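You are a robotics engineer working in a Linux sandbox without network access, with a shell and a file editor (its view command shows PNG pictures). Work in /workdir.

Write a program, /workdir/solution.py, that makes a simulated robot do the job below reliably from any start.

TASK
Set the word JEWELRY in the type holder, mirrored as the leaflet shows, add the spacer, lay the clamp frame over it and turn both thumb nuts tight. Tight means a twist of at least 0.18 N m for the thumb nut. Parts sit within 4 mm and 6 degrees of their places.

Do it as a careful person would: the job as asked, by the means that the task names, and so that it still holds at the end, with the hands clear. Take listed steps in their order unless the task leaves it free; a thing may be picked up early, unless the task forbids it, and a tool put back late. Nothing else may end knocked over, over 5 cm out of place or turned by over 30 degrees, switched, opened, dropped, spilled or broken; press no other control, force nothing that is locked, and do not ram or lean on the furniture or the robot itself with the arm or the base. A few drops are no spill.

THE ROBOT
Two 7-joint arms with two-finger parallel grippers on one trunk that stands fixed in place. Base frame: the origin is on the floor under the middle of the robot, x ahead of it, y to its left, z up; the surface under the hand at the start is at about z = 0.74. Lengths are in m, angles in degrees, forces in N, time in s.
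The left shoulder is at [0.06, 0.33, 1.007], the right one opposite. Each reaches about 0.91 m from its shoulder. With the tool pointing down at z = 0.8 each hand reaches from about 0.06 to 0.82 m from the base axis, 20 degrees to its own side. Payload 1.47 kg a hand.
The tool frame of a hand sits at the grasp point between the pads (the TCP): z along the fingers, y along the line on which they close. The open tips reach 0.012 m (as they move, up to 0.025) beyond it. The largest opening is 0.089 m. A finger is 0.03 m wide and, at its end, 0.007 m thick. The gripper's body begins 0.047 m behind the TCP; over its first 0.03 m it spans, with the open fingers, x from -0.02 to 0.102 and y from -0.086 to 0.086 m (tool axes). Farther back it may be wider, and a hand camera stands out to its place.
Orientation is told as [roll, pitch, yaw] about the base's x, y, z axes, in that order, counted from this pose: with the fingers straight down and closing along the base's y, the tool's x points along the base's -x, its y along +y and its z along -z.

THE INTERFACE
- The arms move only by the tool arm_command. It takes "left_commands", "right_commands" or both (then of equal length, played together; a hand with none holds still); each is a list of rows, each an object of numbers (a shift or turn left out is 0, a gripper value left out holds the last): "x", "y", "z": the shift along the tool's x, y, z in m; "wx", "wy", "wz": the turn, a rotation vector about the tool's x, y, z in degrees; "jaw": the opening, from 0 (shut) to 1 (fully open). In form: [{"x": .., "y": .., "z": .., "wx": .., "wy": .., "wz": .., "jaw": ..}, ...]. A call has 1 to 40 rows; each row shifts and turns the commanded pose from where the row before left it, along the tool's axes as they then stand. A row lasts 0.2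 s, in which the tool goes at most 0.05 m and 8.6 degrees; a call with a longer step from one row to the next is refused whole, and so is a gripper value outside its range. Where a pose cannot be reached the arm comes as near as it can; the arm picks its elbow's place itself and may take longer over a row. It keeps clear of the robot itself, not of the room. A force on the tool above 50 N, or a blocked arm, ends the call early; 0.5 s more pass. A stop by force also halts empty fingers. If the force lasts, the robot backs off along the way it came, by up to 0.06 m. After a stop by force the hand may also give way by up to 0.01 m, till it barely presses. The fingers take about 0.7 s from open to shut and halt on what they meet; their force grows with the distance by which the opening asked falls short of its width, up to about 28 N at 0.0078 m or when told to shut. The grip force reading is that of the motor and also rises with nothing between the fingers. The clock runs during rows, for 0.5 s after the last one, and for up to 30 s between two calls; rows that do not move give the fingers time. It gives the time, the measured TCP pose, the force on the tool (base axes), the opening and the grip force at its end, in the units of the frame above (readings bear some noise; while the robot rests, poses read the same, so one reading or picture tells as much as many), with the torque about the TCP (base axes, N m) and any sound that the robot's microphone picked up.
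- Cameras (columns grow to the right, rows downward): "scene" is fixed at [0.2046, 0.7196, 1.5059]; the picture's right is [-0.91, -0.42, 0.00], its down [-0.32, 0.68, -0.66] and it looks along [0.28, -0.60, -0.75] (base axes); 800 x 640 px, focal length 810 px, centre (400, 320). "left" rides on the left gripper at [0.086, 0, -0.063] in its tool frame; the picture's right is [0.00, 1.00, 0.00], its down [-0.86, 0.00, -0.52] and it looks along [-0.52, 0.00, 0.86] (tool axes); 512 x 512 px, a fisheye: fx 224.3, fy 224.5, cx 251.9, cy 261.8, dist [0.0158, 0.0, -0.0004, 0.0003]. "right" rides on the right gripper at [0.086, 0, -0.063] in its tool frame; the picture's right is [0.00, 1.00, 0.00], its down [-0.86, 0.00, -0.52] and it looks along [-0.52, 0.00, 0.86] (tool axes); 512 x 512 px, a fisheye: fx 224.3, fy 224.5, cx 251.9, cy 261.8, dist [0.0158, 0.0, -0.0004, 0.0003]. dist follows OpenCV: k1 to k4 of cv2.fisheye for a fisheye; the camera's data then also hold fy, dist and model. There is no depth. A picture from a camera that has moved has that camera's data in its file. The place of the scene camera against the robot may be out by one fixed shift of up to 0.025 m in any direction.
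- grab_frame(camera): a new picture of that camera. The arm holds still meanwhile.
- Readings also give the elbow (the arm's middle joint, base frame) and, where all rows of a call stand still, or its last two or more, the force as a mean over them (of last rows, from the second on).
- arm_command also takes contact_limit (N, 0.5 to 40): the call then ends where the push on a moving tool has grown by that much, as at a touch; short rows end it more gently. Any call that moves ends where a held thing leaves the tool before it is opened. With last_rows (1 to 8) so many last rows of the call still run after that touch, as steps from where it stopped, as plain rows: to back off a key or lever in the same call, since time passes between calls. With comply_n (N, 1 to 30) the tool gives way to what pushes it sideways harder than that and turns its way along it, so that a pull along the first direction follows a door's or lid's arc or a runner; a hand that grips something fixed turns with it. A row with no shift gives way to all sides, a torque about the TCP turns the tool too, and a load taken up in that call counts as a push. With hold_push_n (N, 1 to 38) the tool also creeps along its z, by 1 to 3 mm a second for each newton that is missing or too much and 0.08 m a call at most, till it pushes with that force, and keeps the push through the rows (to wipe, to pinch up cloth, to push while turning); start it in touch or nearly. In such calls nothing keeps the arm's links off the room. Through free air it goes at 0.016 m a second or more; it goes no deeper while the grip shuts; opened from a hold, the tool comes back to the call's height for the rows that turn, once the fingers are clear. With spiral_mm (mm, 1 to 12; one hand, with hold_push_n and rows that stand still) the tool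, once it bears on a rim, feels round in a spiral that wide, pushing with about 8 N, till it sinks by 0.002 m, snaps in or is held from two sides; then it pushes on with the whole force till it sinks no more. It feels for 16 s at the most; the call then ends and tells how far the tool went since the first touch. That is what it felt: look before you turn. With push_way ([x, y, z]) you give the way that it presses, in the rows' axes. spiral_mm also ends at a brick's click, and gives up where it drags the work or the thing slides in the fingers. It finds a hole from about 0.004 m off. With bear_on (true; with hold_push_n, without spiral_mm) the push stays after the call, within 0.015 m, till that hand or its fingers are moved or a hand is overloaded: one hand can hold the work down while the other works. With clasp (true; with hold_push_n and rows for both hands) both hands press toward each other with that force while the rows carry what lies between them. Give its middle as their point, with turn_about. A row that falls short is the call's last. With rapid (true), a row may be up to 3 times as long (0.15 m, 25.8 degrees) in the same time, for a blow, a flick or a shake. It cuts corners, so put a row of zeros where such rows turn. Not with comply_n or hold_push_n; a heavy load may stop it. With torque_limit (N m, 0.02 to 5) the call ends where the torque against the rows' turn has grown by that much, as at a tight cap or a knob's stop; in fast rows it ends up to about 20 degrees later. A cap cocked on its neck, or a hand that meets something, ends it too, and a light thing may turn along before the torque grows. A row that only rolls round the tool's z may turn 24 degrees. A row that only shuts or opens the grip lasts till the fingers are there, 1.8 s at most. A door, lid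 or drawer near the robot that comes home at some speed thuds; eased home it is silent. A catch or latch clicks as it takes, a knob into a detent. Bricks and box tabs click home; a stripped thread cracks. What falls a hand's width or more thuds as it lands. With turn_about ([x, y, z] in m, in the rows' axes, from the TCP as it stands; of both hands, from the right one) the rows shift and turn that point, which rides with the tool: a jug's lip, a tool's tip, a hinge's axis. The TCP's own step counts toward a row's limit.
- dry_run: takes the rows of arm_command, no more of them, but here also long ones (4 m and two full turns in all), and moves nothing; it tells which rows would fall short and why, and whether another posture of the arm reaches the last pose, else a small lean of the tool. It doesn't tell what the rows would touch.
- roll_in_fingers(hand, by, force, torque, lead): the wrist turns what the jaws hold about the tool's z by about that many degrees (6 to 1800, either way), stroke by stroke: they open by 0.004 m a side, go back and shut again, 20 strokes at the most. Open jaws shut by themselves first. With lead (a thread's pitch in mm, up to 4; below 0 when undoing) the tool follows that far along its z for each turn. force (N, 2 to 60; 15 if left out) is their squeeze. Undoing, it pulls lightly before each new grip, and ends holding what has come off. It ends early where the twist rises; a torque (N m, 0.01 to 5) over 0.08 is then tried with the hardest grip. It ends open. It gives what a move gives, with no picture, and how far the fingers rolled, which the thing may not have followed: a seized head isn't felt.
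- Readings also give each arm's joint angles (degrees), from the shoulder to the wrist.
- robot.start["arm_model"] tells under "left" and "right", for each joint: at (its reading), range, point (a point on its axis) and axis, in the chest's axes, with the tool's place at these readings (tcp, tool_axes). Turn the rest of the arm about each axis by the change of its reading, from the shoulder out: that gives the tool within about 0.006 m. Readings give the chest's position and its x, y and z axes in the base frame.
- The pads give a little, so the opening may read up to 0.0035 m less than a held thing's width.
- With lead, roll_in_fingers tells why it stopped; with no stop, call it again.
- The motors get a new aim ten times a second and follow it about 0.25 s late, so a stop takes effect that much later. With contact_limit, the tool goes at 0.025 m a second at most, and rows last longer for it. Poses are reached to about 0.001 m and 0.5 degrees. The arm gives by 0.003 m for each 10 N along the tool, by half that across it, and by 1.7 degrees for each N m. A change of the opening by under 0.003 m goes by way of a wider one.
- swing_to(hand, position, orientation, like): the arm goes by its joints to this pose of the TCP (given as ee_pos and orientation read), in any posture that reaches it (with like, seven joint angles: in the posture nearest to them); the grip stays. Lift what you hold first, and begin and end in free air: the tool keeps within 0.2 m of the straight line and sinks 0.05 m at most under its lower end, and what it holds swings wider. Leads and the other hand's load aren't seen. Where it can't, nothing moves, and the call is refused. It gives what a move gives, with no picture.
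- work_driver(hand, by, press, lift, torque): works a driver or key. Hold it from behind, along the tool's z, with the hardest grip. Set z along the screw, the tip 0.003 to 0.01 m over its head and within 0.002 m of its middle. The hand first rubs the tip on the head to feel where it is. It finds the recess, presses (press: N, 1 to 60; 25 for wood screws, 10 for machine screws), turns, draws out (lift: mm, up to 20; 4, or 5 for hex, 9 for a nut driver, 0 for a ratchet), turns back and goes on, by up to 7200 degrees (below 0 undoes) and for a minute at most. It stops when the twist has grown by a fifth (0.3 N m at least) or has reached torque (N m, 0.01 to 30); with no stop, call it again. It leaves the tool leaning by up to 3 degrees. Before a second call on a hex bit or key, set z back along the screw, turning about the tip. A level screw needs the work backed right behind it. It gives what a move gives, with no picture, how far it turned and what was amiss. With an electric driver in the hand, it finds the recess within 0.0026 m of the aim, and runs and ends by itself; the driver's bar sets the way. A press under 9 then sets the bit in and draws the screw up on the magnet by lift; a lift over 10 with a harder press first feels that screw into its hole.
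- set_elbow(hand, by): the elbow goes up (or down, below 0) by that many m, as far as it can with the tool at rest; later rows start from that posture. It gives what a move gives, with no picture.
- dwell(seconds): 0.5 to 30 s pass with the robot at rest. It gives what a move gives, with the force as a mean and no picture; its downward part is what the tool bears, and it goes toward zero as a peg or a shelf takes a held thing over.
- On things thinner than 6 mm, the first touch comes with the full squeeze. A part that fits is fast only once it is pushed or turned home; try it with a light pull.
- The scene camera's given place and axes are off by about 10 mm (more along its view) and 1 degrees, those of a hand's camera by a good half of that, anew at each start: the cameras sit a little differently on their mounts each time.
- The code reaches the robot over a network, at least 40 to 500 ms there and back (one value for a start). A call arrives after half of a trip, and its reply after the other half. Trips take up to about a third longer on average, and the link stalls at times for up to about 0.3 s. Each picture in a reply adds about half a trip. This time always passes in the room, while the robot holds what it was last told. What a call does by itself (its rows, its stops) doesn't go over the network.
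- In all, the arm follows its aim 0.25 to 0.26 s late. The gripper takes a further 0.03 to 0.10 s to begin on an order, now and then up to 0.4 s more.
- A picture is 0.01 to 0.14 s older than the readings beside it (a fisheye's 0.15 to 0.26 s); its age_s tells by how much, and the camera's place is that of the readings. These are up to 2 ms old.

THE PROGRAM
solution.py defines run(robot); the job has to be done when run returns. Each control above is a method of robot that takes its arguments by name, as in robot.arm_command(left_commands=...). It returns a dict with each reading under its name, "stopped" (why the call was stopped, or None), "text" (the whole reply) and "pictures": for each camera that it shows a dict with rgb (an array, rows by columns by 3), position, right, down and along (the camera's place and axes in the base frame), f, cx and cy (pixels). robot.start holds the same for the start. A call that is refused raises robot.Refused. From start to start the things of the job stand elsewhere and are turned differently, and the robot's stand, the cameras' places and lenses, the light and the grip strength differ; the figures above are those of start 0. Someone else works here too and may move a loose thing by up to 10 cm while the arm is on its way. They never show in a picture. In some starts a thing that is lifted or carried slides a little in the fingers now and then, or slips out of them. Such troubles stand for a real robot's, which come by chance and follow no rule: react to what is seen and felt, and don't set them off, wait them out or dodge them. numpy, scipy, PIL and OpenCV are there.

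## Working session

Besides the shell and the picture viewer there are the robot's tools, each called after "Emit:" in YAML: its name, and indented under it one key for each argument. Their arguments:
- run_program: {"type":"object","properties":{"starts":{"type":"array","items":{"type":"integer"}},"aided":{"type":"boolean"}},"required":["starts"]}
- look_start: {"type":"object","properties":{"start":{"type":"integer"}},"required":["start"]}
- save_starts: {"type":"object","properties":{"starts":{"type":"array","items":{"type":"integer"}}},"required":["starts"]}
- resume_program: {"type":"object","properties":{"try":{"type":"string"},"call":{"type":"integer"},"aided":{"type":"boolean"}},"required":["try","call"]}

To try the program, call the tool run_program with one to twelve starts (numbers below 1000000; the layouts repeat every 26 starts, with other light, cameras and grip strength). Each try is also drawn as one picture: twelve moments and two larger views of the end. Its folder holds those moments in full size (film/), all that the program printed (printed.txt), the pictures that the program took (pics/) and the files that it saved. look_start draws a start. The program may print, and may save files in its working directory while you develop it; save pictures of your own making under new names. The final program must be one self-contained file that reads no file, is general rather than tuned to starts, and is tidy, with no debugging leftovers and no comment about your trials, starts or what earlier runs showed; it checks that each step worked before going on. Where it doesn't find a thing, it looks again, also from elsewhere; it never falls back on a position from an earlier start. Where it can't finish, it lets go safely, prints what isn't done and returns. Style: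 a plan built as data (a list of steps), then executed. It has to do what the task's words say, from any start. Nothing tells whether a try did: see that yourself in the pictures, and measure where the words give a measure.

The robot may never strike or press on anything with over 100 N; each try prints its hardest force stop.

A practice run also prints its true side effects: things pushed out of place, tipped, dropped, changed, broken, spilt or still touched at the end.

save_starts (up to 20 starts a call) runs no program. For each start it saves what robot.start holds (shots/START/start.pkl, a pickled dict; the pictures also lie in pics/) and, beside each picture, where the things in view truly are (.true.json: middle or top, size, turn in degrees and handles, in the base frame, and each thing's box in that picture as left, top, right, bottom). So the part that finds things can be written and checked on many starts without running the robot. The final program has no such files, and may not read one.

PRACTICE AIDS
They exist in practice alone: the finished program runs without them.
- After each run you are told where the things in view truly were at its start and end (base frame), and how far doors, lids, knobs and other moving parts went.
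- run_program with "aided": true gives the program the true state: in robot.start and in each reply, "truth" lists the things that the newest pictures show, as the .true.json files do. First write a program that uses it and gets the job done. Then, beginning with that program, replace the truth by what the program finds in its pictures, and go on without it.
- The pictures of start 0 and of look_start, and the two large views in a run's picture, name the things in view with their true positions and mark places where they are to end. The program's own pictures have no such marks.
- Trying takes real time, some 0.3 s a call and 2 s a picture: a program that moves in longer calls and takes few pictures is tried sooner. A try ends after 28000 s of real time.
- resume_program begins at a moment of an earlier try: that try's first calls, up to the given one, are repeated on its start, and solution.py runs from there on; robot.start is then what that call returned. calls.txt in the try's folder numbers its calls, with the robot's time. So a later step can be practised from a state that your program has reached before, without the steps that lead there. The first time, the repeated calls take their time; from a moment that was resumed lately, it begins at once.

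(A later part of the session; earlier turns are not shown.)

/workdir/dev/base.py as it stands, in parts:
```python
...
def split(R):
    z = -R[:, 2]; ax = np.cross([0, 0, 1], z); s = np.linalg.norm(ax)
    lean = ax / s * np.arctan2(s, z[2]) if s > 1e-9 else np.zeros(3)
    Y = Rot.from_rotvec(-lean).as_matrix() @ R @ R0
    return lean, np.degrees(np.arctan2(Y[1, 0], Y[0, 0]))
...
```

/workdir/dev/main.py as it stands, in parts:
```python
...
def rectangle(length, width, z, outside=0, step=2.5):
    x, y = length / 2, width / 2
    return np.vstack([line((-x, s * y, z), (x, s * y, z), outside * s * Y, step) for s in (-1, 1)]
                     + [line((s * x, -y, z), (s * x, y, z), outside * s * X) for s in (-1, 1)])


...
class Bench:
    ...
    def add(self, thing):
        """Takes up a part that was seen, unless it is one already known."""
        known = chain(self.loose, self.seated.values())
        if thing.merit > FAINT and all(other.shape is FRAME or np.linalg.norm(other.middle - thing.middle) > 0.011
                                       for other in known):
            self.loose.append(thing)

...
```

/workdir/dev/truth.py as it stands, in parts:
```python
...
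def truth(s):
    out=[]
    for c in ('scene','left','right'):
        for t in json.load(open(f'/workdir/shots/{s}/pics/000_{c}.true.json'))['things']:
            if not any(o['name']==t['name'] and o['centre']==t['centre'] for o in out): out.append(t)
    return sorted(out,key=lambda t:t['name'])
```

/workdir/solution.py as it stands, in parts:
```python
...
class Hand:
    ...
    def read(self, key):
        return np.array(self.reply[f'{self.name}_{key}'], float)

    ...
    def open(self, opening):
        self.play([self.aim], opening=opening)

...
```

```bash
cd /workdir/dev; cat src/35_things.py src/40_hand.py
```

```text
# ---------------------------------------------------------------- the bench and the things on it

LEANS = [turn(turn(Z, way)[:, 0], 20) for way in range(0, 360, 45)]
SURE, LIKELY, FAINT = 0.72, 0.58, 0.42


class Thing:
    """A part at a pose. `merit` tells how well the pictures bear it out, from 0 to 1."""

    def __init__(self, shape, pose, merit):
        self.shape, self.pose, self.merit = shape, pose, merit
        self.inspected = False

    @property
    def middle(self):
        return self.pose(self.shape.middle)

    @property
    def solid(self):
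        return self.pose, self.shape.boxes


def toppling(R):
    """0 for a part that stands or leans, 1 for one that lies, 2 for one on its head."""
    return int(R[2, 2] < 0.65) + int(R[2, 2] < -0.65)


def best(things):
    return max(things, key=lambda thing: thing.merit, default=Thing(None, None, 0.0))


def judge(views, shape, pose, spread, axes=np.eye(3)):
    """Fits a shape near a pose. A letter that shows its face is turned the way it reads, and is judged by that too."""
    pose, share = fit(views, shape, pose, spread, (3, 2, 2, 1.5), axes)
    faces = [(read_face(views, shape, way), way) for way in (pose, pose.spun(180)) if shape.face is not None]
    read = [Thing(shape, way, (share + face) / 2) for face, way in faces if face is not None]
    return best(read or [Thing(shape, pose, share / shape.contrast)])


def recognise(views, place, levels, brass):
    """The small part that best explains the views near a place, resting at one of the levels."""
    side = np.arange(-8, 8.1, 1.6) * MM
    shifts = grid(side, side, np.subtract(levels, levels[0]))
    half, full = range(0, 180, 12), range(0, 360, 12)
    blocks, nuts = (list(LETTERS.values()), [NUT]) if brass else ([SPACER], [])
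    stages = [[(blocks, SPACER.rests[:1], half, LEVEL), (nuts, NUT.rests[::2], [0], LEVEL)],
              [(blocks, SPACER.rests[1:], full, LEVEL), (nuts, NUT.rests[1:2], full, LEVEL)],
              [(blocks, LEANS, half, FREE), (nuts, LEANS, [0], FREE)]]
    found = []
    for stage in stages:
        for shapes, rests, yaws, spread in stage:
            for shape in shapes:
                poses = [shape.resting(turn(Z, yaw) @ rest, place, levels[0]) for rest in rests for yaw in yaws]
                ranking = search(views, shape, poses, shifts)[:1 + min(len(rests), 5)]
                trials = [judge(views, shape, pose, spread) for _, pose in ranking]
                for thing in trials:
                    thing.merit -= 0.04 * (spread is FREE)
                found += trials
        if best(found).merit > SURE:
            break
    return best(found)


def recognise_frame(views, guesses):
    """The clamp frame near any of some poses; it is taken to lie level unless it fits clearly better tilted."""
    found = []
    for guess in guesses:
        for _, pose in search(views, FRAME, [guess.spun(a) for a in (-3, -1.5, 0, 1.5, 3)], shifts_within(8, 6, 2))[:1]:
            level = judge(views, FRAME, pose, UPRIGHT)
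            tilted = judge(views, FRAME, level.pose, FREE)
            found.append(tilted if tilted.merit > level.merit + 0.05 else level)
    return best(found)


def clearest(views, point, count=3):
    """The views that show a point best: from near by and from above."""
    def clarity(view):
        ray = view.camera.p - point
        return unit(ray)[2] ** 3 / np.linalg.norm(ray)
    showing = [view for view in views if view.sees(point + shifts_within(14, 0, 14)).all()]
    return sorted(showing, key=clarity, reverse=True)[:count]


class Bench:
    """What is known of the bench: the holder, the obstacles, the parts that are in place and the loose ones."""

    def __init__(self, views, holder):
        self.holder, self.loose, self.seated = holder, [], {}
        maps = chart(views, TABLE_Z + 8 * MM)
        self.busy = cv2.dilate(cv2.GaussianBlur(maps['busy'], (0, 0), 3), np.ones((21, 21)))
        self.boards = [best(judge(views, BOARD, pose, LEVEL) for _, pose in search(
            views, BOARD, [rough.spun(a) for a in range(-45, 135, 3)], shifts_within(12, 0, 2))[:2]).solid
            for rough, _ in slabs(maps['wood'], 40, 8)]
        self.others = [find_leaflet(chart(views, TABLE_Z)['light'], holder.p[0] + 0.1), *slabs(maps['clutter'], 14, 52)]
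        self.note(views)
        self.boards += [(Pose([*thing.pose.p[:2], TABLE_Z], thing.pose.R), FRAME_REST)
                        for thing in self.loose if thing.shape is FRAME and not self.on_holder(thing.middle)]

    def solids(self, without=None):
        things = [thing.solid for thing in chain(self.loose, self.seated.values()) if thing is not without]
        return [(self.holder, HOLDER.boxes), *self.boards, *self.others, *things]

    def on_holder(self, point, margin=0.008):
        return np.all(np.abs(self.holder.inv()(point)[:2]) < HOLDER.size[:2] / 2 + margin)

    def recognise(self, views, place, brass):
        point = np.r_[place[:2], TABLE_Z + 4 * MM]
        levels, views = [TABLE_Z], clearest(views, point + 0.012 * Z)
        if self.boards and Solids(self.boards).distance(point[None])[0] < 0.012:
            levels.append(TABLE_Z + 8 * MM)
        if self.on_holder(point):
            levels = TABLE_Z + np.array([0, 7, 14, 17.5, 21, 25, 29, 34, 39]) * MM
        for view in views:
            view.screens = [(self.holder, HOLDER.boxes)] * int(self.on_holder(point, 0.03))
        thing = recognise(views, place, levels, brass)
        for view in views:
            view.screens = []
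        return thing

    def add(self, thing):
        """Takes up a part that was seen, unless it is one already known."""
        known = chain(self.loose, self.seated.values())
        if thing.merit > FAINT and all(other.shape is FRAME or np.linalg.norm(other.middle - thing.middle) > 0.011
                                       for other in known):
            self.loose.append(thing)

    def lacks(self, shape):
        return all(thing.shape is not shape or thing.merit < LIKELY for thing in chain(self.loose, self.seated.values()))

    def note(self, views):
        """Takes up the parts that the views show and that are not known yet."""
        maps = chart(views, TABLE_Z + 14 * MM)
        if self.lacks(FRAME):
            guesses = [pose for z in (20, 8, 34) for pose in find_plate(views, FRAME, TABLE_Z + z * MM)]
            frame = recognise_frame(views, guesses)
            self.loose += [frame] * int(frame.merit > LIKELY)
        for place in peaks(maps['brass'], 0.2):
            point = np.r_[place, TABLE_Z + 14 * MM]
            known = [(thing.pose, thing.shape.boxes) for thing in chain(self.loose, self.seated.values())]
            if Solids(known + self.others).distance(point[None])[0] > 1 * MM:
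                self.add(self.recognise(views, place, brass=True))
        if self.lacks(SPACER):
            near_brass = cv2.dilate(maps['brass'], np.ones((5, 5))) > 0.3
            points = np.c_[BENCH.reshape(-1, 2), np.full(near_brass.size, TABLE_Z + 10 * MM)][::1]
            places = np.reshape(peaks(maps['busy'] * ~near_brass, 0.25), (-1, 2))
            free = Solids(self.solids()).distance(np.c_[places, np.full(len(places), TABLE_Z + 0.01)]) > 8 * MM
            spacers = [self.recognise(views, place, brass=False) for place in places[free][:6]]
            for thing in spacers:
                if thing.merit > LIKELY:
                    self.add(thing)

    def free_spots(self, without, shoulders):
        """Places on the bare table that both hands reach, the roomiest first."""
        cells = BENCH[::10, ::10][self.busy[::10, ::10] < 0.3]
        cells = cells[(np.abs(cells[:, 0] - self.holder.p[0] + 0.04) < 0.17) & (cells[:, 0] > 0.33)]
        cells = cells[np.all([np.linalg.norm(cells - shoulder[:2], axis=1) < 0.66 for shoulder in shoulders], 0)]
        room = Solids(self.solids(without)).distance(np.c_[cells, np.full(len(cells), TABLE_Z + 5 * MM)])
        order = np.argsort(0.1 * np.linalg.norm(cells - self.holder.p[:2], axis=1) - np.minimum(room, 0.07))
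        return cells[order][room[order] > 0.03]


# ---------------------------------------------------------------- the hands

ARM_LENGTH = 0.640
TRAVEL_Z = 0.835


def lean_and_yaw(R):
    axis = np.cross(Z, -R[:, 2])
    lean = unit(axis) * np.arctan2(np.linalg.norm(axis), -R[2, 2])
    return lean, heading((Rotation.from_rotvec(-lean).as_matrix() @ R @ DOWN)[:, 0])


def tool_axes(yaw, lean=(0, 0, 0)):
    return Rotation.from_rotvec(lean).as_matrix() @ turn(Z, yaw) @ DOWN


def as_rows(poses):
    """The rows of arm_command that lead from the first pose through the others."""
    steps = [a.inv() @ b for a, b in zip(poses, poses[1:])]
    return [dict(zip(('x', 'y', 'z', 'wx', 'wy', 'wz'), np.r_[step.p, np.degrees(rotvec(step.R))].tolist()))
            for step in steps]


class Trouble(Exception):
    """An attempt at a step did not work out."""


class Hand:
    """One arm with its gripper and camera. `aim` is the pose that the rows have led to."""

    def __init__(self, robot, name):
        self.robot, self.name = robot, name
        self.side = 1 if name == 'left' else -1
        self.shoulder = np.array([0.06, 0.33 * self.side, 1.007])
        self.home = Pose([0.42, 0.46 * self.side, 0.98], tool_axes(90 * self.side))
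        self.reply = robot.start
        self.aim = self.pose
        self.mount = NOMINAL_MOUNT
        self.rested = True

    def read(self, key):
        return np.array(self.reply[f'{self.name}_{key}'], float)

    @property
    def pose(self):
        R = Rotation.from_euler('xyz', self.read('orientation'), degrees=True).as_matrix()
        return Pose(self.read('ee_pos'), R @ DOWN)

    @property
    def opening(self):
        return float(self.read('width'))

    @property
    def at_home(self):
        return np.linalg.norm(self.aim.p - self.home.p) < 0.02

    def bearing(self, p):
        return heading(p - self.shoulder)

    def winding(self, pose):
        """About the angle of the last joint: zero with the camera on the side away from the shoulder."""
        return self.side * (lean_and_yaw(pose.R)[1] - self.bearing(pose.p)) % 360 - 180

    def wound(self, p, winding, lean=(0, 0, 0)):
        return Pose(p, tool_axes(self.bearing(p) + self.side * (winding + 180), lean))

    def stretch(self, pose):
        wrist = pose.p - 0.2468 * pose.R[:, 2] - self.shoulder
        along = wrist @ pose.R[:, 2]
        return np.hypot(along, np.linalg.norm(wrist - along * pose.R[:, 2]) - 0.076)

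    def strain(self, pose):
        """How awkward a pose is for the arm; infinite where it is out of the question."""
        outward = unit((pose.p - self.shoulder) * [1, 1, 0])
        out, aside = pose.R[:, 2] @ outward, abs(pose.R[:, 2] @ np.cross(Z, outward))
        stretch, winding = self.stretch(pose), self.winding(pose)
        if not (0.13 < stretch < ARM_LENGTH and -168 < winding < 155 and out > -0.45 and aside < 0.65
                and pitch_suits(pose.R)):
            return np.inf
        return (40 * max(stretch - 0.6, 0) + max(winding - 80, -winding - 140, 0) / 50
                + abs(out) + 2 * aside + 2 * max(-out, 0))

    def within_reach(self, pose):
        """The pose, with the tool leaning outward as far as the arm's length calls for."""
        axis = np.cross(unit((pose.p - self.shoulder) * [1, 1, 0]), Z)
        for lean in range(0, 40, 2):
            leaning = Pose(pose.p, turn(axis, lean) @ pose.R)
            if self.stretch(leaning) < ARM_LENGTH - 0.01:
                break
        return leaning

    def path(self, start, goal, step=0.045):
        """Poses along the straight way to the goal, turning the way round that the last joint allows."""
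        (lean0, yaw0), (lean1, yaw1) = lean_and_yaw(start.R), lean_and_yaw(goal.R)
        swivel = wrap(yaw1 - yaw0)
        if abs(swivel) > 5 or np.linalg.norm(goal.p - start.p) > 0.05:
            swivel = self.side * (self.winding(goal) - self.winding(start)) + self.bearing(goal.p) - self.bearing(start.p)
        angle = np.hypot(swivel, np.degrees(np.linalg.norm(lean1 - lean0)))
        count = int(max(np.linalg.norm(goal.p - start.p) / step, angle / 8.0)) + 1
        return [Pose(start.p + s * (goal.p - start.p), tool_axes(yaw0 + s * swivel, lean0 + s * (lean1 - lean0)))
                for s in np.arange(1, count + 1) / count]

    def can_play(self, poses):
        few = poses[::-(len(poses) // 40 + 1)][::-1]
        reply = self.robot.dry_run(**{f'{self.name}_commands': as_rows([self.aim] + few)})
        return f'{self.name} hand would fall short' not in reply

    def play(self, poses, opening=None, rest=0, **options):
        """Runs through the poses; returns why the motion was stopped, or None."""
        poses = poses + poses[-1:] * rest
        for first in range(0, len(poses), 40):
            part = poses[first:first + 40]
            rows = as_rows([self.aim] + part)
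            if opening is not None and not first:
                rows[0]['jaw'] = float(np.clip(opening / FULL_OPENING, 0, 1))
            self.reply = self.robot.arm_command(**{f'{self.name}_commands': rows}, **options)
            stopped = self.reply['stopped']
            self.aim = self.pose if stopped else part[-1]
            self.rested = rest >= 2 and not stopped
            if stopped:
                return stopped
        return None

    def follow(self, poses, **options):
        """Runs through poses in free air, and ends at rest."""
        stopped = self.play(poses, rest=2, **options)
        if stopped:
            raise Trouble(f'the {self.name} hand was {stopped}')
        self.aim = self.aim.moved(*0.7 * self.aim.to(self.pose).reshape(2, 3))

    def go(self, goal, **options):
        self.follow(self.path(self.aim, goal), **options)

    def settle(self, goal, tolerance=0.7 * MM):
        """Goes to a goal near by, and again till it is there within the tolerance."""
        for _ in range(3):
            self.go(goal)
            error = goal.to(self.pose)
            if max(np.linalg.norm(error[:2]), 0.1 * np.linalg.norm(error[3:])) < tolerance:
                return

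    def feel(self, shift, force, slow=0.0, step=1 * MM):
        """Moves by the shift, its last `slow` metres in short steps, till something is touched; tells if it was."""
        goal = self.aim.moved(shift)
        turning_point = goal.moved(-unit(shift) * min(slow, np.linalg.norm(shift)))
        poses = self.path(self.aim, turning_point, 5 * MM) + self.path(turning_point, goal, step) * (slow > 0)
        return self.play(poses, contact_limit=force) is not None

    def press(self, force, spiral):
        """Pushes down with the force, feeling round in a spiral of so many mm for the way in."""
        self.play([self.aim] * 3, hold_push_n=force, spiral_mm=spiral)
        self.aim = self.pose

    def open(self, opening):
        self.play([self.aim], opening=opening)

    def swing_home(self):
        """Goes home by the joints, which also brings the elbow back up."""
        angles = Rotation.from_matrix(self.home.R @ DOWN).as_euler('xyz', degrees=True)
        self.reply = self.robot.swing_to(
            hand=self.name, position=self.home.p.tolist(), orientation=angles.tolist(),
            like=[-self.side * self.bearing(self.home.p), 15, 0, 100, 0, 70, self.winding(self.home)])
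        self.aim, self.rested = self.pose, False

    def roll(self, torque, lead):
        """Screws down what the fingers hold; tells whether the torque was reached."""
        self.reply = self.robot.roll_in_fingers(hand=self.name, by=1800, torque=torque, lead=lead)
        self.aim, self.rested = self.pose, False
        return 'torque asked' in (self.reply['stopped'] or '')

    def look(self):
        if not self.rested:
            self.reply, self.rested = self.robot.dwell(seconds=0.5), True
        return View(self.robot.grab_frame(camera=self.name)['pictures'][self.name], self)
```

```bash
cd /workdir/dev; cat data.py c1.py r1.py t_collect.py cam.py; ls ../runs ../runs/008_start0 ../shots | head -80
```

```text
import pickle, types, time
from main import *
from cam import sheet, crop
np.set_printoptions(precision=2, suppress=True, linewidth=200)
STARTS = [0, 3, 6, 7, 10, 17, 18, 20]
def views_of(path, mounts=None):
    log = pickle.load(open(path, 'rb')); log = [l for l in log if l['hand'] != 'scene']
    rob = types.SimpleNamespace(start=log[0]['last']); H = {n: Hand(rob, n) for n in ('left', 'right')}
    V = []
    for l in log:
        h = H[l['hand']]; h.reply = l['last']; v = View(l['pic'], h); v.tag = l['tag']; v.truth = l.get('truth'); v.log = l; V.append(v)
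    if mounts:
        for n in H: H[n].mount = Pose(*mounts[n])
    return V, H
def load(s, cal=True):
    c = pickle.load(open('cal.pkl', 'rb'))[s] if cal else None
    V, H = views_of(f'../runs/008_start{s}/views.pkl', c)
    return V, H, c and Pose(*c['holder'])
def show(v, edges, at, r, z):
    uv = v.project(np.array(at, float)); im = crop(v.image.astype(np.uint8), uv, r, z)
    if edges is not None:
        for q in (v.project(edges[:, :3]) - uv + r) * z: cv2.circle(im, (int(round(q[0])), int(round(q[1]))), 0 if z < 2 else 1, (255, 0, 0), -1)
    return im
from data import *
out = {}
for s in STARTS:
    V, H, _ = load(s, False)
    S = [v for v in V if v.tag == 'survey']; C = [v for v in V if v.tag == 'calib']
    t = time.time(); c = find_plate(S[:4], HOLDER, TABLE_Z + 0.021); t1 = time.time()
    tr = [t for v in V for t in v.truth if t['name'] == 'type holder'][0]
    hol, sh = calibrate(C + [v for v in S if np.linalg.norm(v.camera.p[:2] - c[0].p[:2]) < 0.3], c[0])
    print(s, 'rough', (c[0].p - tr['centre'])[:2] * 1e3, c[0].yaw, 'fit', (hol.p - tr['centre'])[:2] * 1e3, '%.2f sh %.2f' % (hol.yaw, sh), [NOMINAL_MOUNT.to(h.mount) * ([1e3] * 3 + [57.3] * 3) for h in H.values()], '%.1f %.1f' % (t1 - t, time.time() - t1))
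    out[s] = {n: (h.mount.p, h.mount.R) for n, h in H.items()}; out[s]['holder'] = (hol.p, hol.R)
pickle.dump(out, open('cal.pkl', 'wb'))
from data import *
import sys
def near(V,place,n=3):
    p=np.r_[place,TABLE_Z+0.015]
    c=[v for v in V if v.sees(p+shifts_within(14,0,14)).all()]
    return sorted(c,key=lambda v:np.linalg.norm(v.camera.p-p))[:n]
def desc(t,tr):
    if t.shape is None: return '-'
    return '%s %.2f e%.1f y%d t%d'%(t.shape.name[0],t.merit,np.linalg.norm(t.middle[:2]-tr['centre'][:2])*1e3,wrap(t.pose.yaw-tr['yaw']),t.pose.tilt)
for s in STARTS:
    V,H,hol=load(s); S=[v for v in V if v.tag in('survey','calib')]
    c=chart(S,TABLE_Z+0.014); T=[t for v in V for t in v.truth if t['name'].split()[0] in('letter','thumb','spacer')]
    print(s,end=': '); t0=time.time()
    for p,br in [(p,True) for p in peaks(c['brass'],0.2)]+[(np.array([t for t in T if t['name']=='spacer'][0]['centre'][:2])+0.003,False)]:
        tr=min(T,key=lambda t:np.linalg.norm(p-t['centre'][:2]))
        vs=near(S,p) if sys.argv[1]=='far' else [v for v in V if isinstance(v.tag,tuple) and np.linalg.norm(np.subtract(v.tag[1],tr['centre']))<0.003]
        if not vs: continue
        r=recognise(vs,p,[TABLE_Z,TABLE_Z+0.008],br); nm=tr['name'].replace('letter ','')[0].upper()
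        ok=r.shape.name[0].upper()==nm and r.merit>SURE and tr['tilt']==0 and np.linalg.norm(r.middle[:2]-tr['centre'][:2])<0.0012
        print(nm+'%.2f'%r.merit if ok else '[%s t%d d%.0f -> %s]'%(nm,tr['tilt'],1e3*np.linalg.norm(p-tr['centre'][:2]),desc(r,tr)),end=' ')
    print('%.0fs'%(time.time()-t0))
import pickle, time
def run(robot):
    log = []; out = open('log.txt', 'w', buffering=1); things = {}
    H = {n: Hand(robot, n) for n in ('left', 'right')}
    def snap(h, tag):
        r = h.look()
        for t in r['truth']: things[(t['name'], *t['centre'])] = t
        log.append(dict(tag=tag, hand=h.name, pic=r['pictures'][h.name], aim=(h.aim.p, h.aim.R), last={k: v for k, v in h.reply.items() if k not in ('pictures', 'truth', 'text')}, truth=r['truth']))
        print(tag, h.name, h.reply['time'], np.round(h.aim.to(h.pose) * 1e3, 1), h.read('joint angles'), file=out)
    def park(h): return Pose([0.42, 0.46 * h.side, 0.98], tool_axes(-90 * h.side + 180))
    for h in H.values(): h.swing(park(h))
    for h in H.values():
        s = h.side
        for x, y in [(0.49, 0.36), (0.70, 0.34), (0.70, 0.11), (0.49, 0.11)]:
            p = np.array([x, y * s, 0.90])
            h.go(h.within_reach(Pose(p, tool_axes(h.bearing(p) + 20 * s))), rest=2); snap(h, 'survey')
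        hc = np.array([t for t in things.values() if t['name'] == 'type holder'][0]['centre'])
        for dx, dy, z, yaw, lean in [(0.02, 0.02, 0.83, 10, 0), (0, 0.04, 0.825, 90, 0), (-0.07, 0.03, 0.83, 180, 0), (-0.02, -0.02, 0.83, 270, 0)]:
            p = [hc[0] + dx, hc[1] + s * dy, z]
            h.go(h.within_reach(Pose(p, tool_axes(s * yaw))), rest=2); snap(h, 'calib')
        ts = [t for t in things.values() if t['name'].split()[0] in ('letter', 'spacer', 'thumb', 'clamp') and t['centre'][1] * s > -0.0001 * s]
        for t in sorted(ts, key=lambda t: t['centre'][1] * s):
            c = np.array(t['centre'])
            yaw = t['yaw'] if np.cos(np.radians(t['yaw'] - h.bearing(c) - 45 * s * (c[0] < 0.66))) > 0 else t['yaw'] + 180
            R = tool_axes(yaw)
            h.go(h.within_reach(Pose(c + [0, 0, 0.09] + 0.04 * R[:, 1] * np.sign(-R[0, 1]), R)), opening=0.0887, rest=2); snap(h, (t['name'], t['centre'], t['yaw'], t['tilt']))
            h.go(h.within_reach(Pose(c + [0, 0, 0.058], R)), opening=0.06 if 'clamp' in t['name'] else 0.036, rest=3); snap(h, (t['name'], t['centre'], t['yaw'], t['tilt']))
            h.go(h.aim.moved([0, 0, 0.03]))
        h.go(h.within_reach(h.aim.moved([0, 0, 0.08]))); h.go(park(h), opening=0.0887)
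    if abs(robot.start['left_ee_pos'][0] - 0.3824) < 0.002:
        h = H['left']
        for yaw, o in ((25, 0.03), (115, 0.03), (205, 0.03), (295, 0.0887)):
            h.go(Pose([0.5, 0.3, 0.87], tool_axes(yaw)), opening=o, rest=3)
            r = robot.grab_frame(camera='scene'); log.append(dict(tag='hand', hand='scene', pic=r['pictures']['scene'], aim=(h.pose.p, h.pose.R)))
    pickle.dump(log, open('views.pkl', 'wb'))
import numpy as np, cv2, pickle
from scipy.spatial.transform import Rotation as Rot
class Cam:
    def __init__(s, pic, mount=np.zeros(6)):
        s.pic = pic; s.rgb = pic['rgb']
        A = np.array([pic['right'], pic['down'], pic['along']]).T
        u, _, vt = np.linalg.svd(A); A = u @ vt
        s.A0, s.c0 = A, np.array(pic['position'])
        s.set(mount)
    def set(s, m):
        s.c = s.c0 + s.A0 @ m[:3]; s.A = s.A0 @ Rot.from_rotvec(m[3:6]).as_matrix(); return s
    def project(s, P):
        q = (np.asarray(P) - s.c) @ s.A; p = s.pic
        r = np.hypot(q[..., 0], q[..., 1]) + 1e-12; th = np.arctan2(r, q[..., 2]); k = p['dist']; t2 = th * th
        d = th * (1 + t2 * (k[0] + t2 * (k[1] + t2 * (k[2] + t2 * k[3])))) / r
        return np.stack([p['f'] * q[..., 0] * d + p['cx'], p['fy'] * q[..., 1] * d + p['cy']], -1)
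    def rays(s, uv):
        p = s.pic; uv = np.asarray(uv, float); x = (uv[..., 0] - p['cx']) / p['f']; y = (uv[..., 1] - p['cy']) / p['fy']
        d = np.hypot(x, y) + 1e-12; th = d.copy(); k = p['dist']
        for _ in range(5):
            t2 = th * th; th = d / (1 + t2 * (k[0] + t2 * (k[1] + t2 * (k[2] + t2 * k[3]))))
        return np.stack([x / d * np.sin(th), y / d * np.sin(th), np.cos(th)], -1) @ s.A.T
    def plane(s, o, u, v, nu, nv, res):
        g = np.stack(np.meshgrid((np.arange(nu) - (nu - 1) / 2) * res, (np.arange(nv) - (nv - 1) / 2) * res), -1)
        uv = s.project(np.asarray(o) + g[..., :1] * np.asarray(u) + g[..., 1:] * np.asarray(v)).astype(np.float32)
        return cv2.remap(s.rgb, uv[..., 0], uv[..., 1], cv2.INTER_CUBIC)
def load(p): return pickle.load(open(p, 'rb'))
def sheet(ims, cols, path='/tmp/a.png'):
    h = max(i.shape[0] for i in ims); w = max(i.shape[1] for i in ims)
    W = np.zeros((-(-len(ims) // cols) * h, cols * w, 3), np.uint8)
    for k, i in enumerate(ims): W[k // cols * h:k // cols * h + i.shape[0], k % cols * w:k % cols * w + i.shape[1]] = i
    cv2.imwrite(path, W[..., ::-1])
def crop(rgb, uv, r, z):
    M = np.array([[z, 0, (r - uv[0]) * z], [0, z, (r - uv[1]) * z]], float)
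    return cv2.warpAffine(rgb, M, (int(2 * r * z), int(2 * r * z)), flags=cv2.INTER_CUBIC)
../runs:
003_start6
004_start0
005_start0
006_start18
006_start6
006_start7
007_start0
008_start0
008_start10
008_start17
008_start18
008_start20
008_start3
008_start6
008_start7

../runs/008_start0:
calls.txt
film
film.png
log.txt
pics
printed.txt
solution.py
views.pkl

../shots:
0
1
10
11
12
13
14
15
16
17
18
19
2
20
21
22
23
24
25
3
4
5
6
7
8
9
```

View /workdir/start0/pics/000_scene.png

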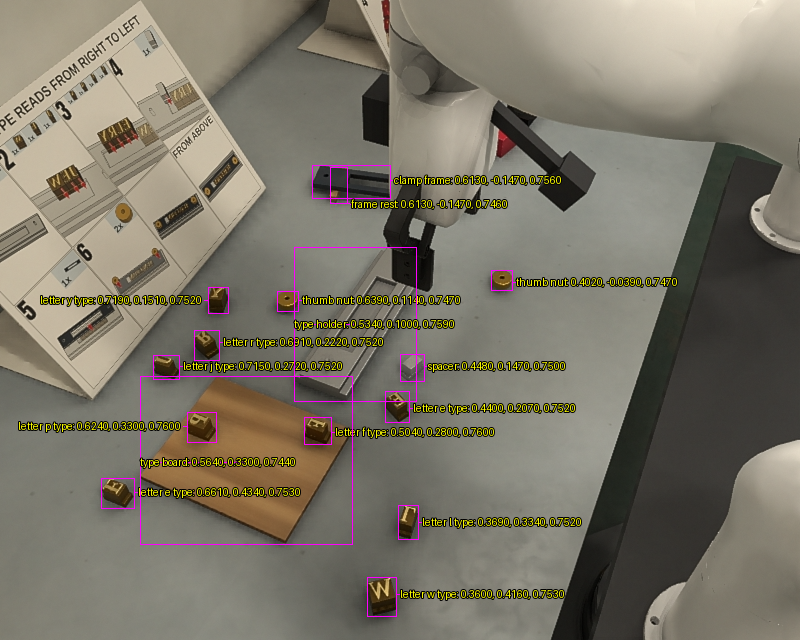

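```bash
cd /workdir/dev; cat truth.py; ls ../shots/0 ../shots/0/pics; python3 - <<'E'
import json,glob
print(open(glob.glob('../shots/0/pics/*scene*.true.json')[0]).read()[:1500])
E
cat ../runs/008_start0/log.txt | head -20; cat ../runs/008_start0/calls.txt | head -12; cat ../runs/007_start0/solution.py | tail -90
```

```text
import json,glob
def truth(s):
    out=[]
    for c in ('scene','left','right'):
        for t in json.load(open(f'/workdir/shots/{s}/pics/000_{c}.true.json'))['things']:
            if not any(o['name']==t['name'] and o['centre']==t['centre'] for o in out): out.append(t)
    return sorted(out,key=lambda t:t['name'])
../shots/0:
pics
start.pkl

../shots/0/pics:
000_left.json
000_left.png
000_left.true.json
000_right.json
000_right.png
000_right.true.json
000_scene.json
000_scene.png
000_scene.true.json
{"time_s": 0.0, "things": [{"name": "letter j type", "centre": [0.715, 0.272, 0.752], "size": [0.012, 0.027, 0.025], "yaw": -86.0, "tilt": 0, "foot_top_z": [0.74, 0.765], "box": [153, 355, 179, 379]}, {"name": "letter e type", "centre": [0.44, 0.207, 0.752], "size": [0.015, 0.027, 0.025], "yaw": -118.0, "tilt": 0, "foot_top_z": [0.74, 0.765], "box": [385, 391, 409, 422]}, {"name": "letter w type", "centre": [0.36, 0.416, 0.753], "size": [0.023, 0.027, 0.025], "yaw": -141.0, "tilt": 0, "foot_top_z": [0.74, 0.765], "box": [367, 577, 396, 616]}, {"name": "letter e type", "centre": [0.661, 0.434, 0.753], "size": [0.015, 0.027, 0.025], "yaw": 93.0, "tilt": 0, "foot_top_z": [0.74, 0.765], "box": [101, 478, 134, 508]}, {"name": "letter l type", "centre": [0.369, 0.334, 0.752], "size": [0.014, 0.027, 0.025], "yaw": 8.0, "tilt": 0, "foot_top_z": [0.74, 0.765], "box": [398, 505, 418, 539]}, {"name": "letter r type", "centre": [0.691, 0.222, 0.752], "size": [0.017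, 0.027, 0.025], "yaw": 71.0, "tilt": 0, "foot_top_z": [0.74, 0.765], "box": [194, 330, 219, 360]}, {"name": "letter y type", "centre": [0.719, 0.151, 0.752], "size": [0.018, 0.027, 0.025], "yaw": -161.0, "tilt": 0, "foot_top_z": [0.74, 0.765], "box": [208, 287, 228, 313]}, {"name": "spacer", "centre": [0.448, 0.147, 0.75], "size": [0.014, 0.027, 0.021], "yaw": 161.0, "tilt": 0, "foot_top_z": [0.74, 0.761], "box": [400, 354, 424, 381]}, {"name": "clamp frame", "centre": [0.613, -0.147, 0.756], "size": [0.228, 0.044, 0.008], "ya
survey left 7.4 [-1.8  0.   0.3  2.5  3.  -1.6] [   1.4   -2.7   -5.3  131.6   -0.5   51.3 -159.6]
survey left 9.7 [ 2.  -4.5 -2.2 -1.6 -0.6 -1.7] [   1.    37.5   -2.2   75.5    1.5   66.9 -160.5]
survey left 12.1 [-0.2 -3.1  0.3 -0.   1.7  3. ] [  16.    47.6    5.9   58.4   -4.5   74.3 -157.7]
survey left 14.3 [-1.7  0.5 -1.5 -4.8  4.1 -0.1] [  17.6    6.8    9.7  120.6   -1.1   52.8 -159.3]
calib left 16.1 [-0.7  1.1 -0.4 -2.3  3.1 -3.5] [  19.3   22.4    3.9  111.6   -1.8   46.2 -146.1]
calib left 19.6 [-1.9  0.4 -1.  -3.5  1.8 -7. ] [ 28.5  18.6  -6.9 118.5   3.6  43.1 -71.1]
calib left 23.2 [-2.   0.7 -2.2 -1.7  1.7 -3.5] [ 41.7   8.7 -15.5 132.    3.9  39.7  23.2]
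calib left 26.8 [-2.4  0.5 -1.  -3.5  3.5 -5.2] [ 55.   21.5 -27.8 116.2  14.2  45.6 108.6]
('thumb nut', [0.639, 0.114, 0.747], -150.0, 0) left 34.3 [-1.   0.8 -1.9 -1.5 -0.9 -0. ] [   9.3   30.8   10.1   97.9   -6.4   51.9 -128. ]
('thumb nut', [0.639, 0.114, 0.747], -150.0, 0) left 36.1 [ 0.2 -0.7 -0.3 -1.7  3.   0. ] [  12.6   39.5   10.    88.9   -7.9   52.4 -124.8]
('spacer', [0.448, 0.147, 0.75], 161.0, 0) left 39.7 [-1.6 -1.1 -3.  -1.7  0.6  0. ] [   5.4    5.5   25.3  134.6   -3.4   40.5 -165.8]
('spacer', [0.448, 0.147, 0.75], 161.0, 0) left 41.5 [-2.3 -1.6 -0.8 -1.1  2.2 -1.7] [   2.7    8.4   22.6  137.2   -5.5   35.2 -169.5]
('letter y type', [0.719, 0.151, 0.752], -161.0, 0) left 45.0 [-2.2  2.1  0.8  1.7  0.6  0. ] [   6.2   45.     9.2   72.6   -7.4   63.  -145. ]
('letter y type', [0.719, 0.151, 0.752], -161.0, 0) left 46.9 [-2.5  2.1  0.1 -0.1  5.5 -0. ] [   9.6   53.1    9.2   64.    -8.2   63.8 -142.1]
('letter e type', [0.44, 0.207, 0.752], -118.0, 0) left 52.0 [ 1.6  2.5 -1.3  0.8  1.5 -1.7] [   7.7   -8.5    8.9  149.3    2.    39.2 -103.2]
('letter e type', [0.44, 0.207, 0.752], -118.0, 0) left 53.8 [ 0.   0.9 -0.5  0.   0.   0. ] [  8.    3.    9.8 143.1  -0.9  34.1 -99.5]
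('letter r type', [0.691, 0.222, 0.752], 71.0, 0) left 56.9 [ 1.   1.9 -3.   2.8  2.7 -3.5] [  6.9  33.    2.5  92.9  -1.9  54.3 -99.1]
('letter r type', [0.691, 0.222, 0.752], 71.0, 0) left 58.7 [ 1.9  0.5 -1.7  3.3 -1.1 -3.5] [  7.8  43.3   2.6  81.   -2.4  55.7 -98.2]
('letter j type', [0.715, 0.272, 0.752], -86.0, 0) left 67.5 [-1.   0.4 -1.4  1.6  1.9 -3.5] [ 32.7  41.6 -36.   87.   26.5  60.3  84. ]
('letter j type', [0.715, 0.272, 0.752], -86.0, 0) left 69.3 [-2.7  2.1  0.5 -3.8  5.  -1.8] [ 26.4  51.2 -32.9  74.5  28.7  62.7  84. ]
1 2.0 s swing_to
2 4.6 s swing_to
3 7.4 s arm_command
4 7.6 s grab_frame
5 9.7 s arm_command
6 9.8 s grab_frame
7 12.1 s arm_command
8 12.2 s grab_frame
9 14.3 s arm_command
10 14.4 s grab_frame
11 16.1 s arm_command
12 16.3 s grab_frame
        for i in range(0, len(rows), 40):
            a.last = a.r.arm_command(**{h + '_commands': rows[i:i + 40]}, **kw)
        q, Rq = a.pose(h)
        a.cmd[h] = (p, R)
        if a.last['stopped']:
            u = (p - p0) / max(np.linalg.norm(p - p0), 1e-9)
            a.cmd[h] = (p0 + u * (u @ (q - p0)), R) if 'line' in a.last['stopped'] else (q, Rq)
        print('go', h, n, np.round(q, 4), 'err', np.round((q - p) * 1000, 1), np.round(np.degrees(Rot.from_matrix(Rq @ R.T).as_rotvec()), 1), (a.last['stopped'] or '')[:60], 'st %.3f' % stretch(h, p, R), 'F', a.last[h+'_contact_force'], 'w', a.last[h+'_width'], 'J', np.round(a.last[h+'_joint angles']).astype(int), a.last['time'])
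    def fine(a, h, p, R=None, tol=0.0005):
        if R is None: R = a.cmd[h][1]
        for i in range(4):
            q, Rq = a.pose(h)
            if np.linalg.norm(q - p) < tol and Rot.from_matrix(Rq @ R.T).magnitude() < 0.005: break
            g = 0.8 if i == 0 else 0.5
            c, Rc = a.cmd[h]
            a.go(h, c + g * (p - q), Rot.from_rotvec(g * Rot.from_matrix(R @ Rq.T).as_rotvec()).as_matrix() @ Rc, tail=1)
        a.cmd[h] = (np.array(p), R)
    def swing(a, h, p, R):
        sg = 1 if h == 'left' else -1
        yaw = split(R)[1]; z = az(h, p)
        j7 = (sg * (yaw - z)) % 360 - 180
        o = Rot.from_matrix(R @ R0).as_euler('xyz', degrees=True)
        a.last = a.r.swing_to(hand=h, position=[float(v) for v in p], orientation=[float(v) for v in o], like=[float(-sg * z), 15, 0, 100, 0, 70, float(j7)])
        a.cmd[h] = (np.array(p), R); print('swing', h, a.last['time'], a.last[h + '_ee_pos'], a.last[h + '_joint angles'])
import sys
def run(robot):
    sys.stdout = open('log.txt', 'w', buffering=1)
    a = Arm(robot)
    T = {t['name']: t for t in robot.start['truth']}
    Z = np.array([0, 0, 1.0])
    a.swing('right', [0.5, -0.35, 1.0], rpy(0, 0, -90))
    a.swing('left', [0.55, 0.25, 0.95], rpy(0, 0, 90))
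    h = 'left'
    print(robot.dry_run(left_commands=[{'y': -0.3}, {'z': 0.05}]))
    print(robot.dry_run(left_commands=[{'y': -0.01}, {'wz': 300}]))
    hc = np.array([0.534, 0.1, 0.74])
    # heights
    for dy, dx in ((0, 0), (0.083, 0)):
        p = hc + [dx, dy, 0.062]
        a.go(h, p, rpy(0, 0, 90 if dy == 0 else 0), jaw=0.0, tail=3); a.snap(h, 'closed')
        a.go(h, p - 0.04 * Z, contact_limit=3); a.last = robot.dwell(seconds=0.5); print('touch', a.last[h + '_ee_pos'], a.last[h + '_contact_force'])
        a.go(h, p + 0.01 * Z)
    def pick(t, yaw, off, tip, jaw):
        c = np.array(t['centre']); c[2] = t['foot_top_z'][0]
        R = rpy(0, 0, yaw)
        p = c - off * R[:, 0] + Z * (tip + 0.025)
        a.go(h, a.cmd[h][0] * [1, 1, 0] + Z * 0.85); a.go(h, p * [1, 1, 0] + Z * 0.85, R, jaw=jaw)
        a.go(h, p + 0.025 * Z, tail=2); a.fine(h, p + 0.025 * Z); a.snap(h, 'pre')
        a.go(h, p, contact_limit=5)
        a.go(h, p, jaw=0.0, tail=3); print(a.last[h + '_grasp_force'], a.last[h + '_wrist_torque']); a.snap(h, 'grip')
        a.go(h, p + 0.06 * Z, tail=2); a.snap(h, 'held')
    x = 0.064
    for name, w, off in (('letter j type', 0.012, 0.0), ('letter e type', 0.015, 0.0095)):
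        t = [t for t in robot.start['truth'] if t['name'] == name][0]
        pick(t, t['yaw'] + 180, off, 0.010, 0.4)
        R = rpy(0, 0, 90)
        p = hc + [0, -(x - w / 2 - 0.003), 0] - off * R[:, 0] + Z * (0.022 + 0.035)
        x -= w
        a.go(h, p + 0.04 * Z, R); a.go(h, p + 0.005 * Z, tail=2); a.fine(h, p + 0.005 * Z); a.snap(h, 'over')
        for k in range(3): a.go(h, a.cmd[h][0] - 0.002 * Z)
        a.go(h, a.cmd[h][0] - 0.015 * Z, contact_limit=3); a.last = robot.dwell(seconds=0.5); print('touch', a.last[h + '_ee_pos'], a.last[h + '_contact_force'], a.last[h + '_wrist_torque'])
        a.go(h, a.cmd[h][0] + 0.0007 * Z)
        a.go(h, a.cmd[h][0] + [0, -0.008, 0], step=0.001, contact_limit=4); a.last = robot.dwell(seconds=0.5); print('side', a.last[h + '_ee_pos'], a.last[h + '_contact_force'], a.last[h + '_wrist_torque'])
        a.snap(h, 'in')
        a.go(h, a.cmd[h][0], jaw=0.35, tail=2); a.go(h, a.cmd[h][0] + 0.04 * Z, tail=2); r = a.snap(h, 'after')
        print([t for t in r['truth'] if t['name'] == name])
    a.go(h, [0.5, 0.4, 0.95])
    h = 'right'
    t = T['clamp frame']
    c = np.array(t['centre']); R = rpy(0, 0, t['yaw']); p = c + Z * (0.0235 - 0.0025)
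    a.go(h, p + 0.08 * Z, R, jaw=0.7); a.go(h, p + 0.02 * Z, tail=2); a.fine(h, p + 0.02 * Z); a.snap(h, 'pre'); a.go(h, p, contact_limit=5)
    a.go(h, p, jaw=0, tail=3); a.go(h, p + 0.08 * Z, tail=2); a.snap(h, 'held')
    R = rpy(0, 0, -90); p = hc + Z * (0.024 + 0.021)
    a.go(h, p + 0.08 * Z, R); a.go(h, p + 0.024 * Z, tail=2); a.fine(h, p + 0.024 * Z); a.snap(h, 'over')
    a.go(h, p - 0.005 * Z, contact_limit=5); a.last = robot.dwell(seconds=0.5); print('touch', a.last[h + '_ee_pos'], a.last[h + '_contact_force'], a.last[h + '_wrist_torque']); a.snap(h, 'in')
    a.go(h, a.cmd[h][0], jaw=0.62, tail=2); a.go(h, a.cmd[h][0] + 0.04 * Z, tail=2); r = a.snap(h, 'after')
    print([t for t in r['truth'] if t['name'] == 'clamp frame'])
    t = [t for t in robot.start['truth'] if t['name'] == 'thumb nut'][1]
    pick(t, -90, 0, 0.007, 0.45)
    p = hc + [0, -0.099, 0] + Z * (0.038 + 0.032)
    a.go(h, p + 0.03 * Z, R); a.go(h, p + 0.005 * Z, tail=2); a.fine(h, p + 0.005 * Z); a.snap(h, 'over')
    a.go(h, p - 0.012 * Z, contact_limit=3); a.last = robot.dwell(seconds=0.5); print('touch', a.last[h + '_ee_pos'], a.last[h + '_contact_force'], a.last[h + '_wrist_torque'])
    a.last = robot.arm_command(right_commands=[{'x': 0.0}] * 3, hold_push_n=5, spiral_mm=3); print(a.last['text']); a.snap(h, 'in')
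    for k in range(4):
        a.last = robot.roll_in_fingers(hand=h, by=1800, lead=1.0, torque=0.25); print(a.last['text'])
        r = a.snap(h, 'rolled'); print([t for t in r['truth'] if t['name'] == 'thumb nut'])
        if a.last['stopped']: break
    a.cmd[h] = a.pose(h)
    a.go(h, a.cmd[h][0] + 0.05 * Z, tail=2); a.snap(h, 'end')
    a.save('views.pkl')
```

```bash
cd /workdir/dev; cat > lay.py <<'E'
from truth import truth
import numpy as np, cv2
ims=[]
for s in range(26):
    im=np.full((270,380,3),255,np.uint8)
    P=lambda x,y:(int(190-y*380),int(270-(x-0.24)*380))
    for t in truth(s):
        c=np.array(t['centre'][:2]); a=np.radians(t['yaw']); R=np.array([[np.cos(a),-np.sin(a)],[np.sin(a),np.cos(a)]])
        q=[c+R@(np.array(t['size'][:2])*k/2) for k in ((1,1),(1,-1),(-1,-1),(-1,1))]
        n=t['name']
        cv2.polylines(im,[np.array([P(*p) for p in q])],True,(0,0,200) if t['tilt'] else (0,0,0))
        if n.startswith('letter') or n[0]=='s' or n[:2]=='th': cv2.putText(im,n.split()[1][0].upper() if n[0]=='l' else n[0],tuple(np.add(P(*c),(6,-4)).tolist()),0,0.35,(200,0,0))
    cv2.putText(im,str(s),(3,15),0,0.5,(0,0,0)); cv2.rectangle(im,(0,0),(379,269),(150,150,150))
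    ims.append(im)
ims+= [ims[0]*0]*2
cv2.imwrite('/tmp/a.png',np.vstack([np.hstack(ims[i:i+4]) for i in range(0,28,4)]))
E
python3 lay.py
```

```text
(no output)
```

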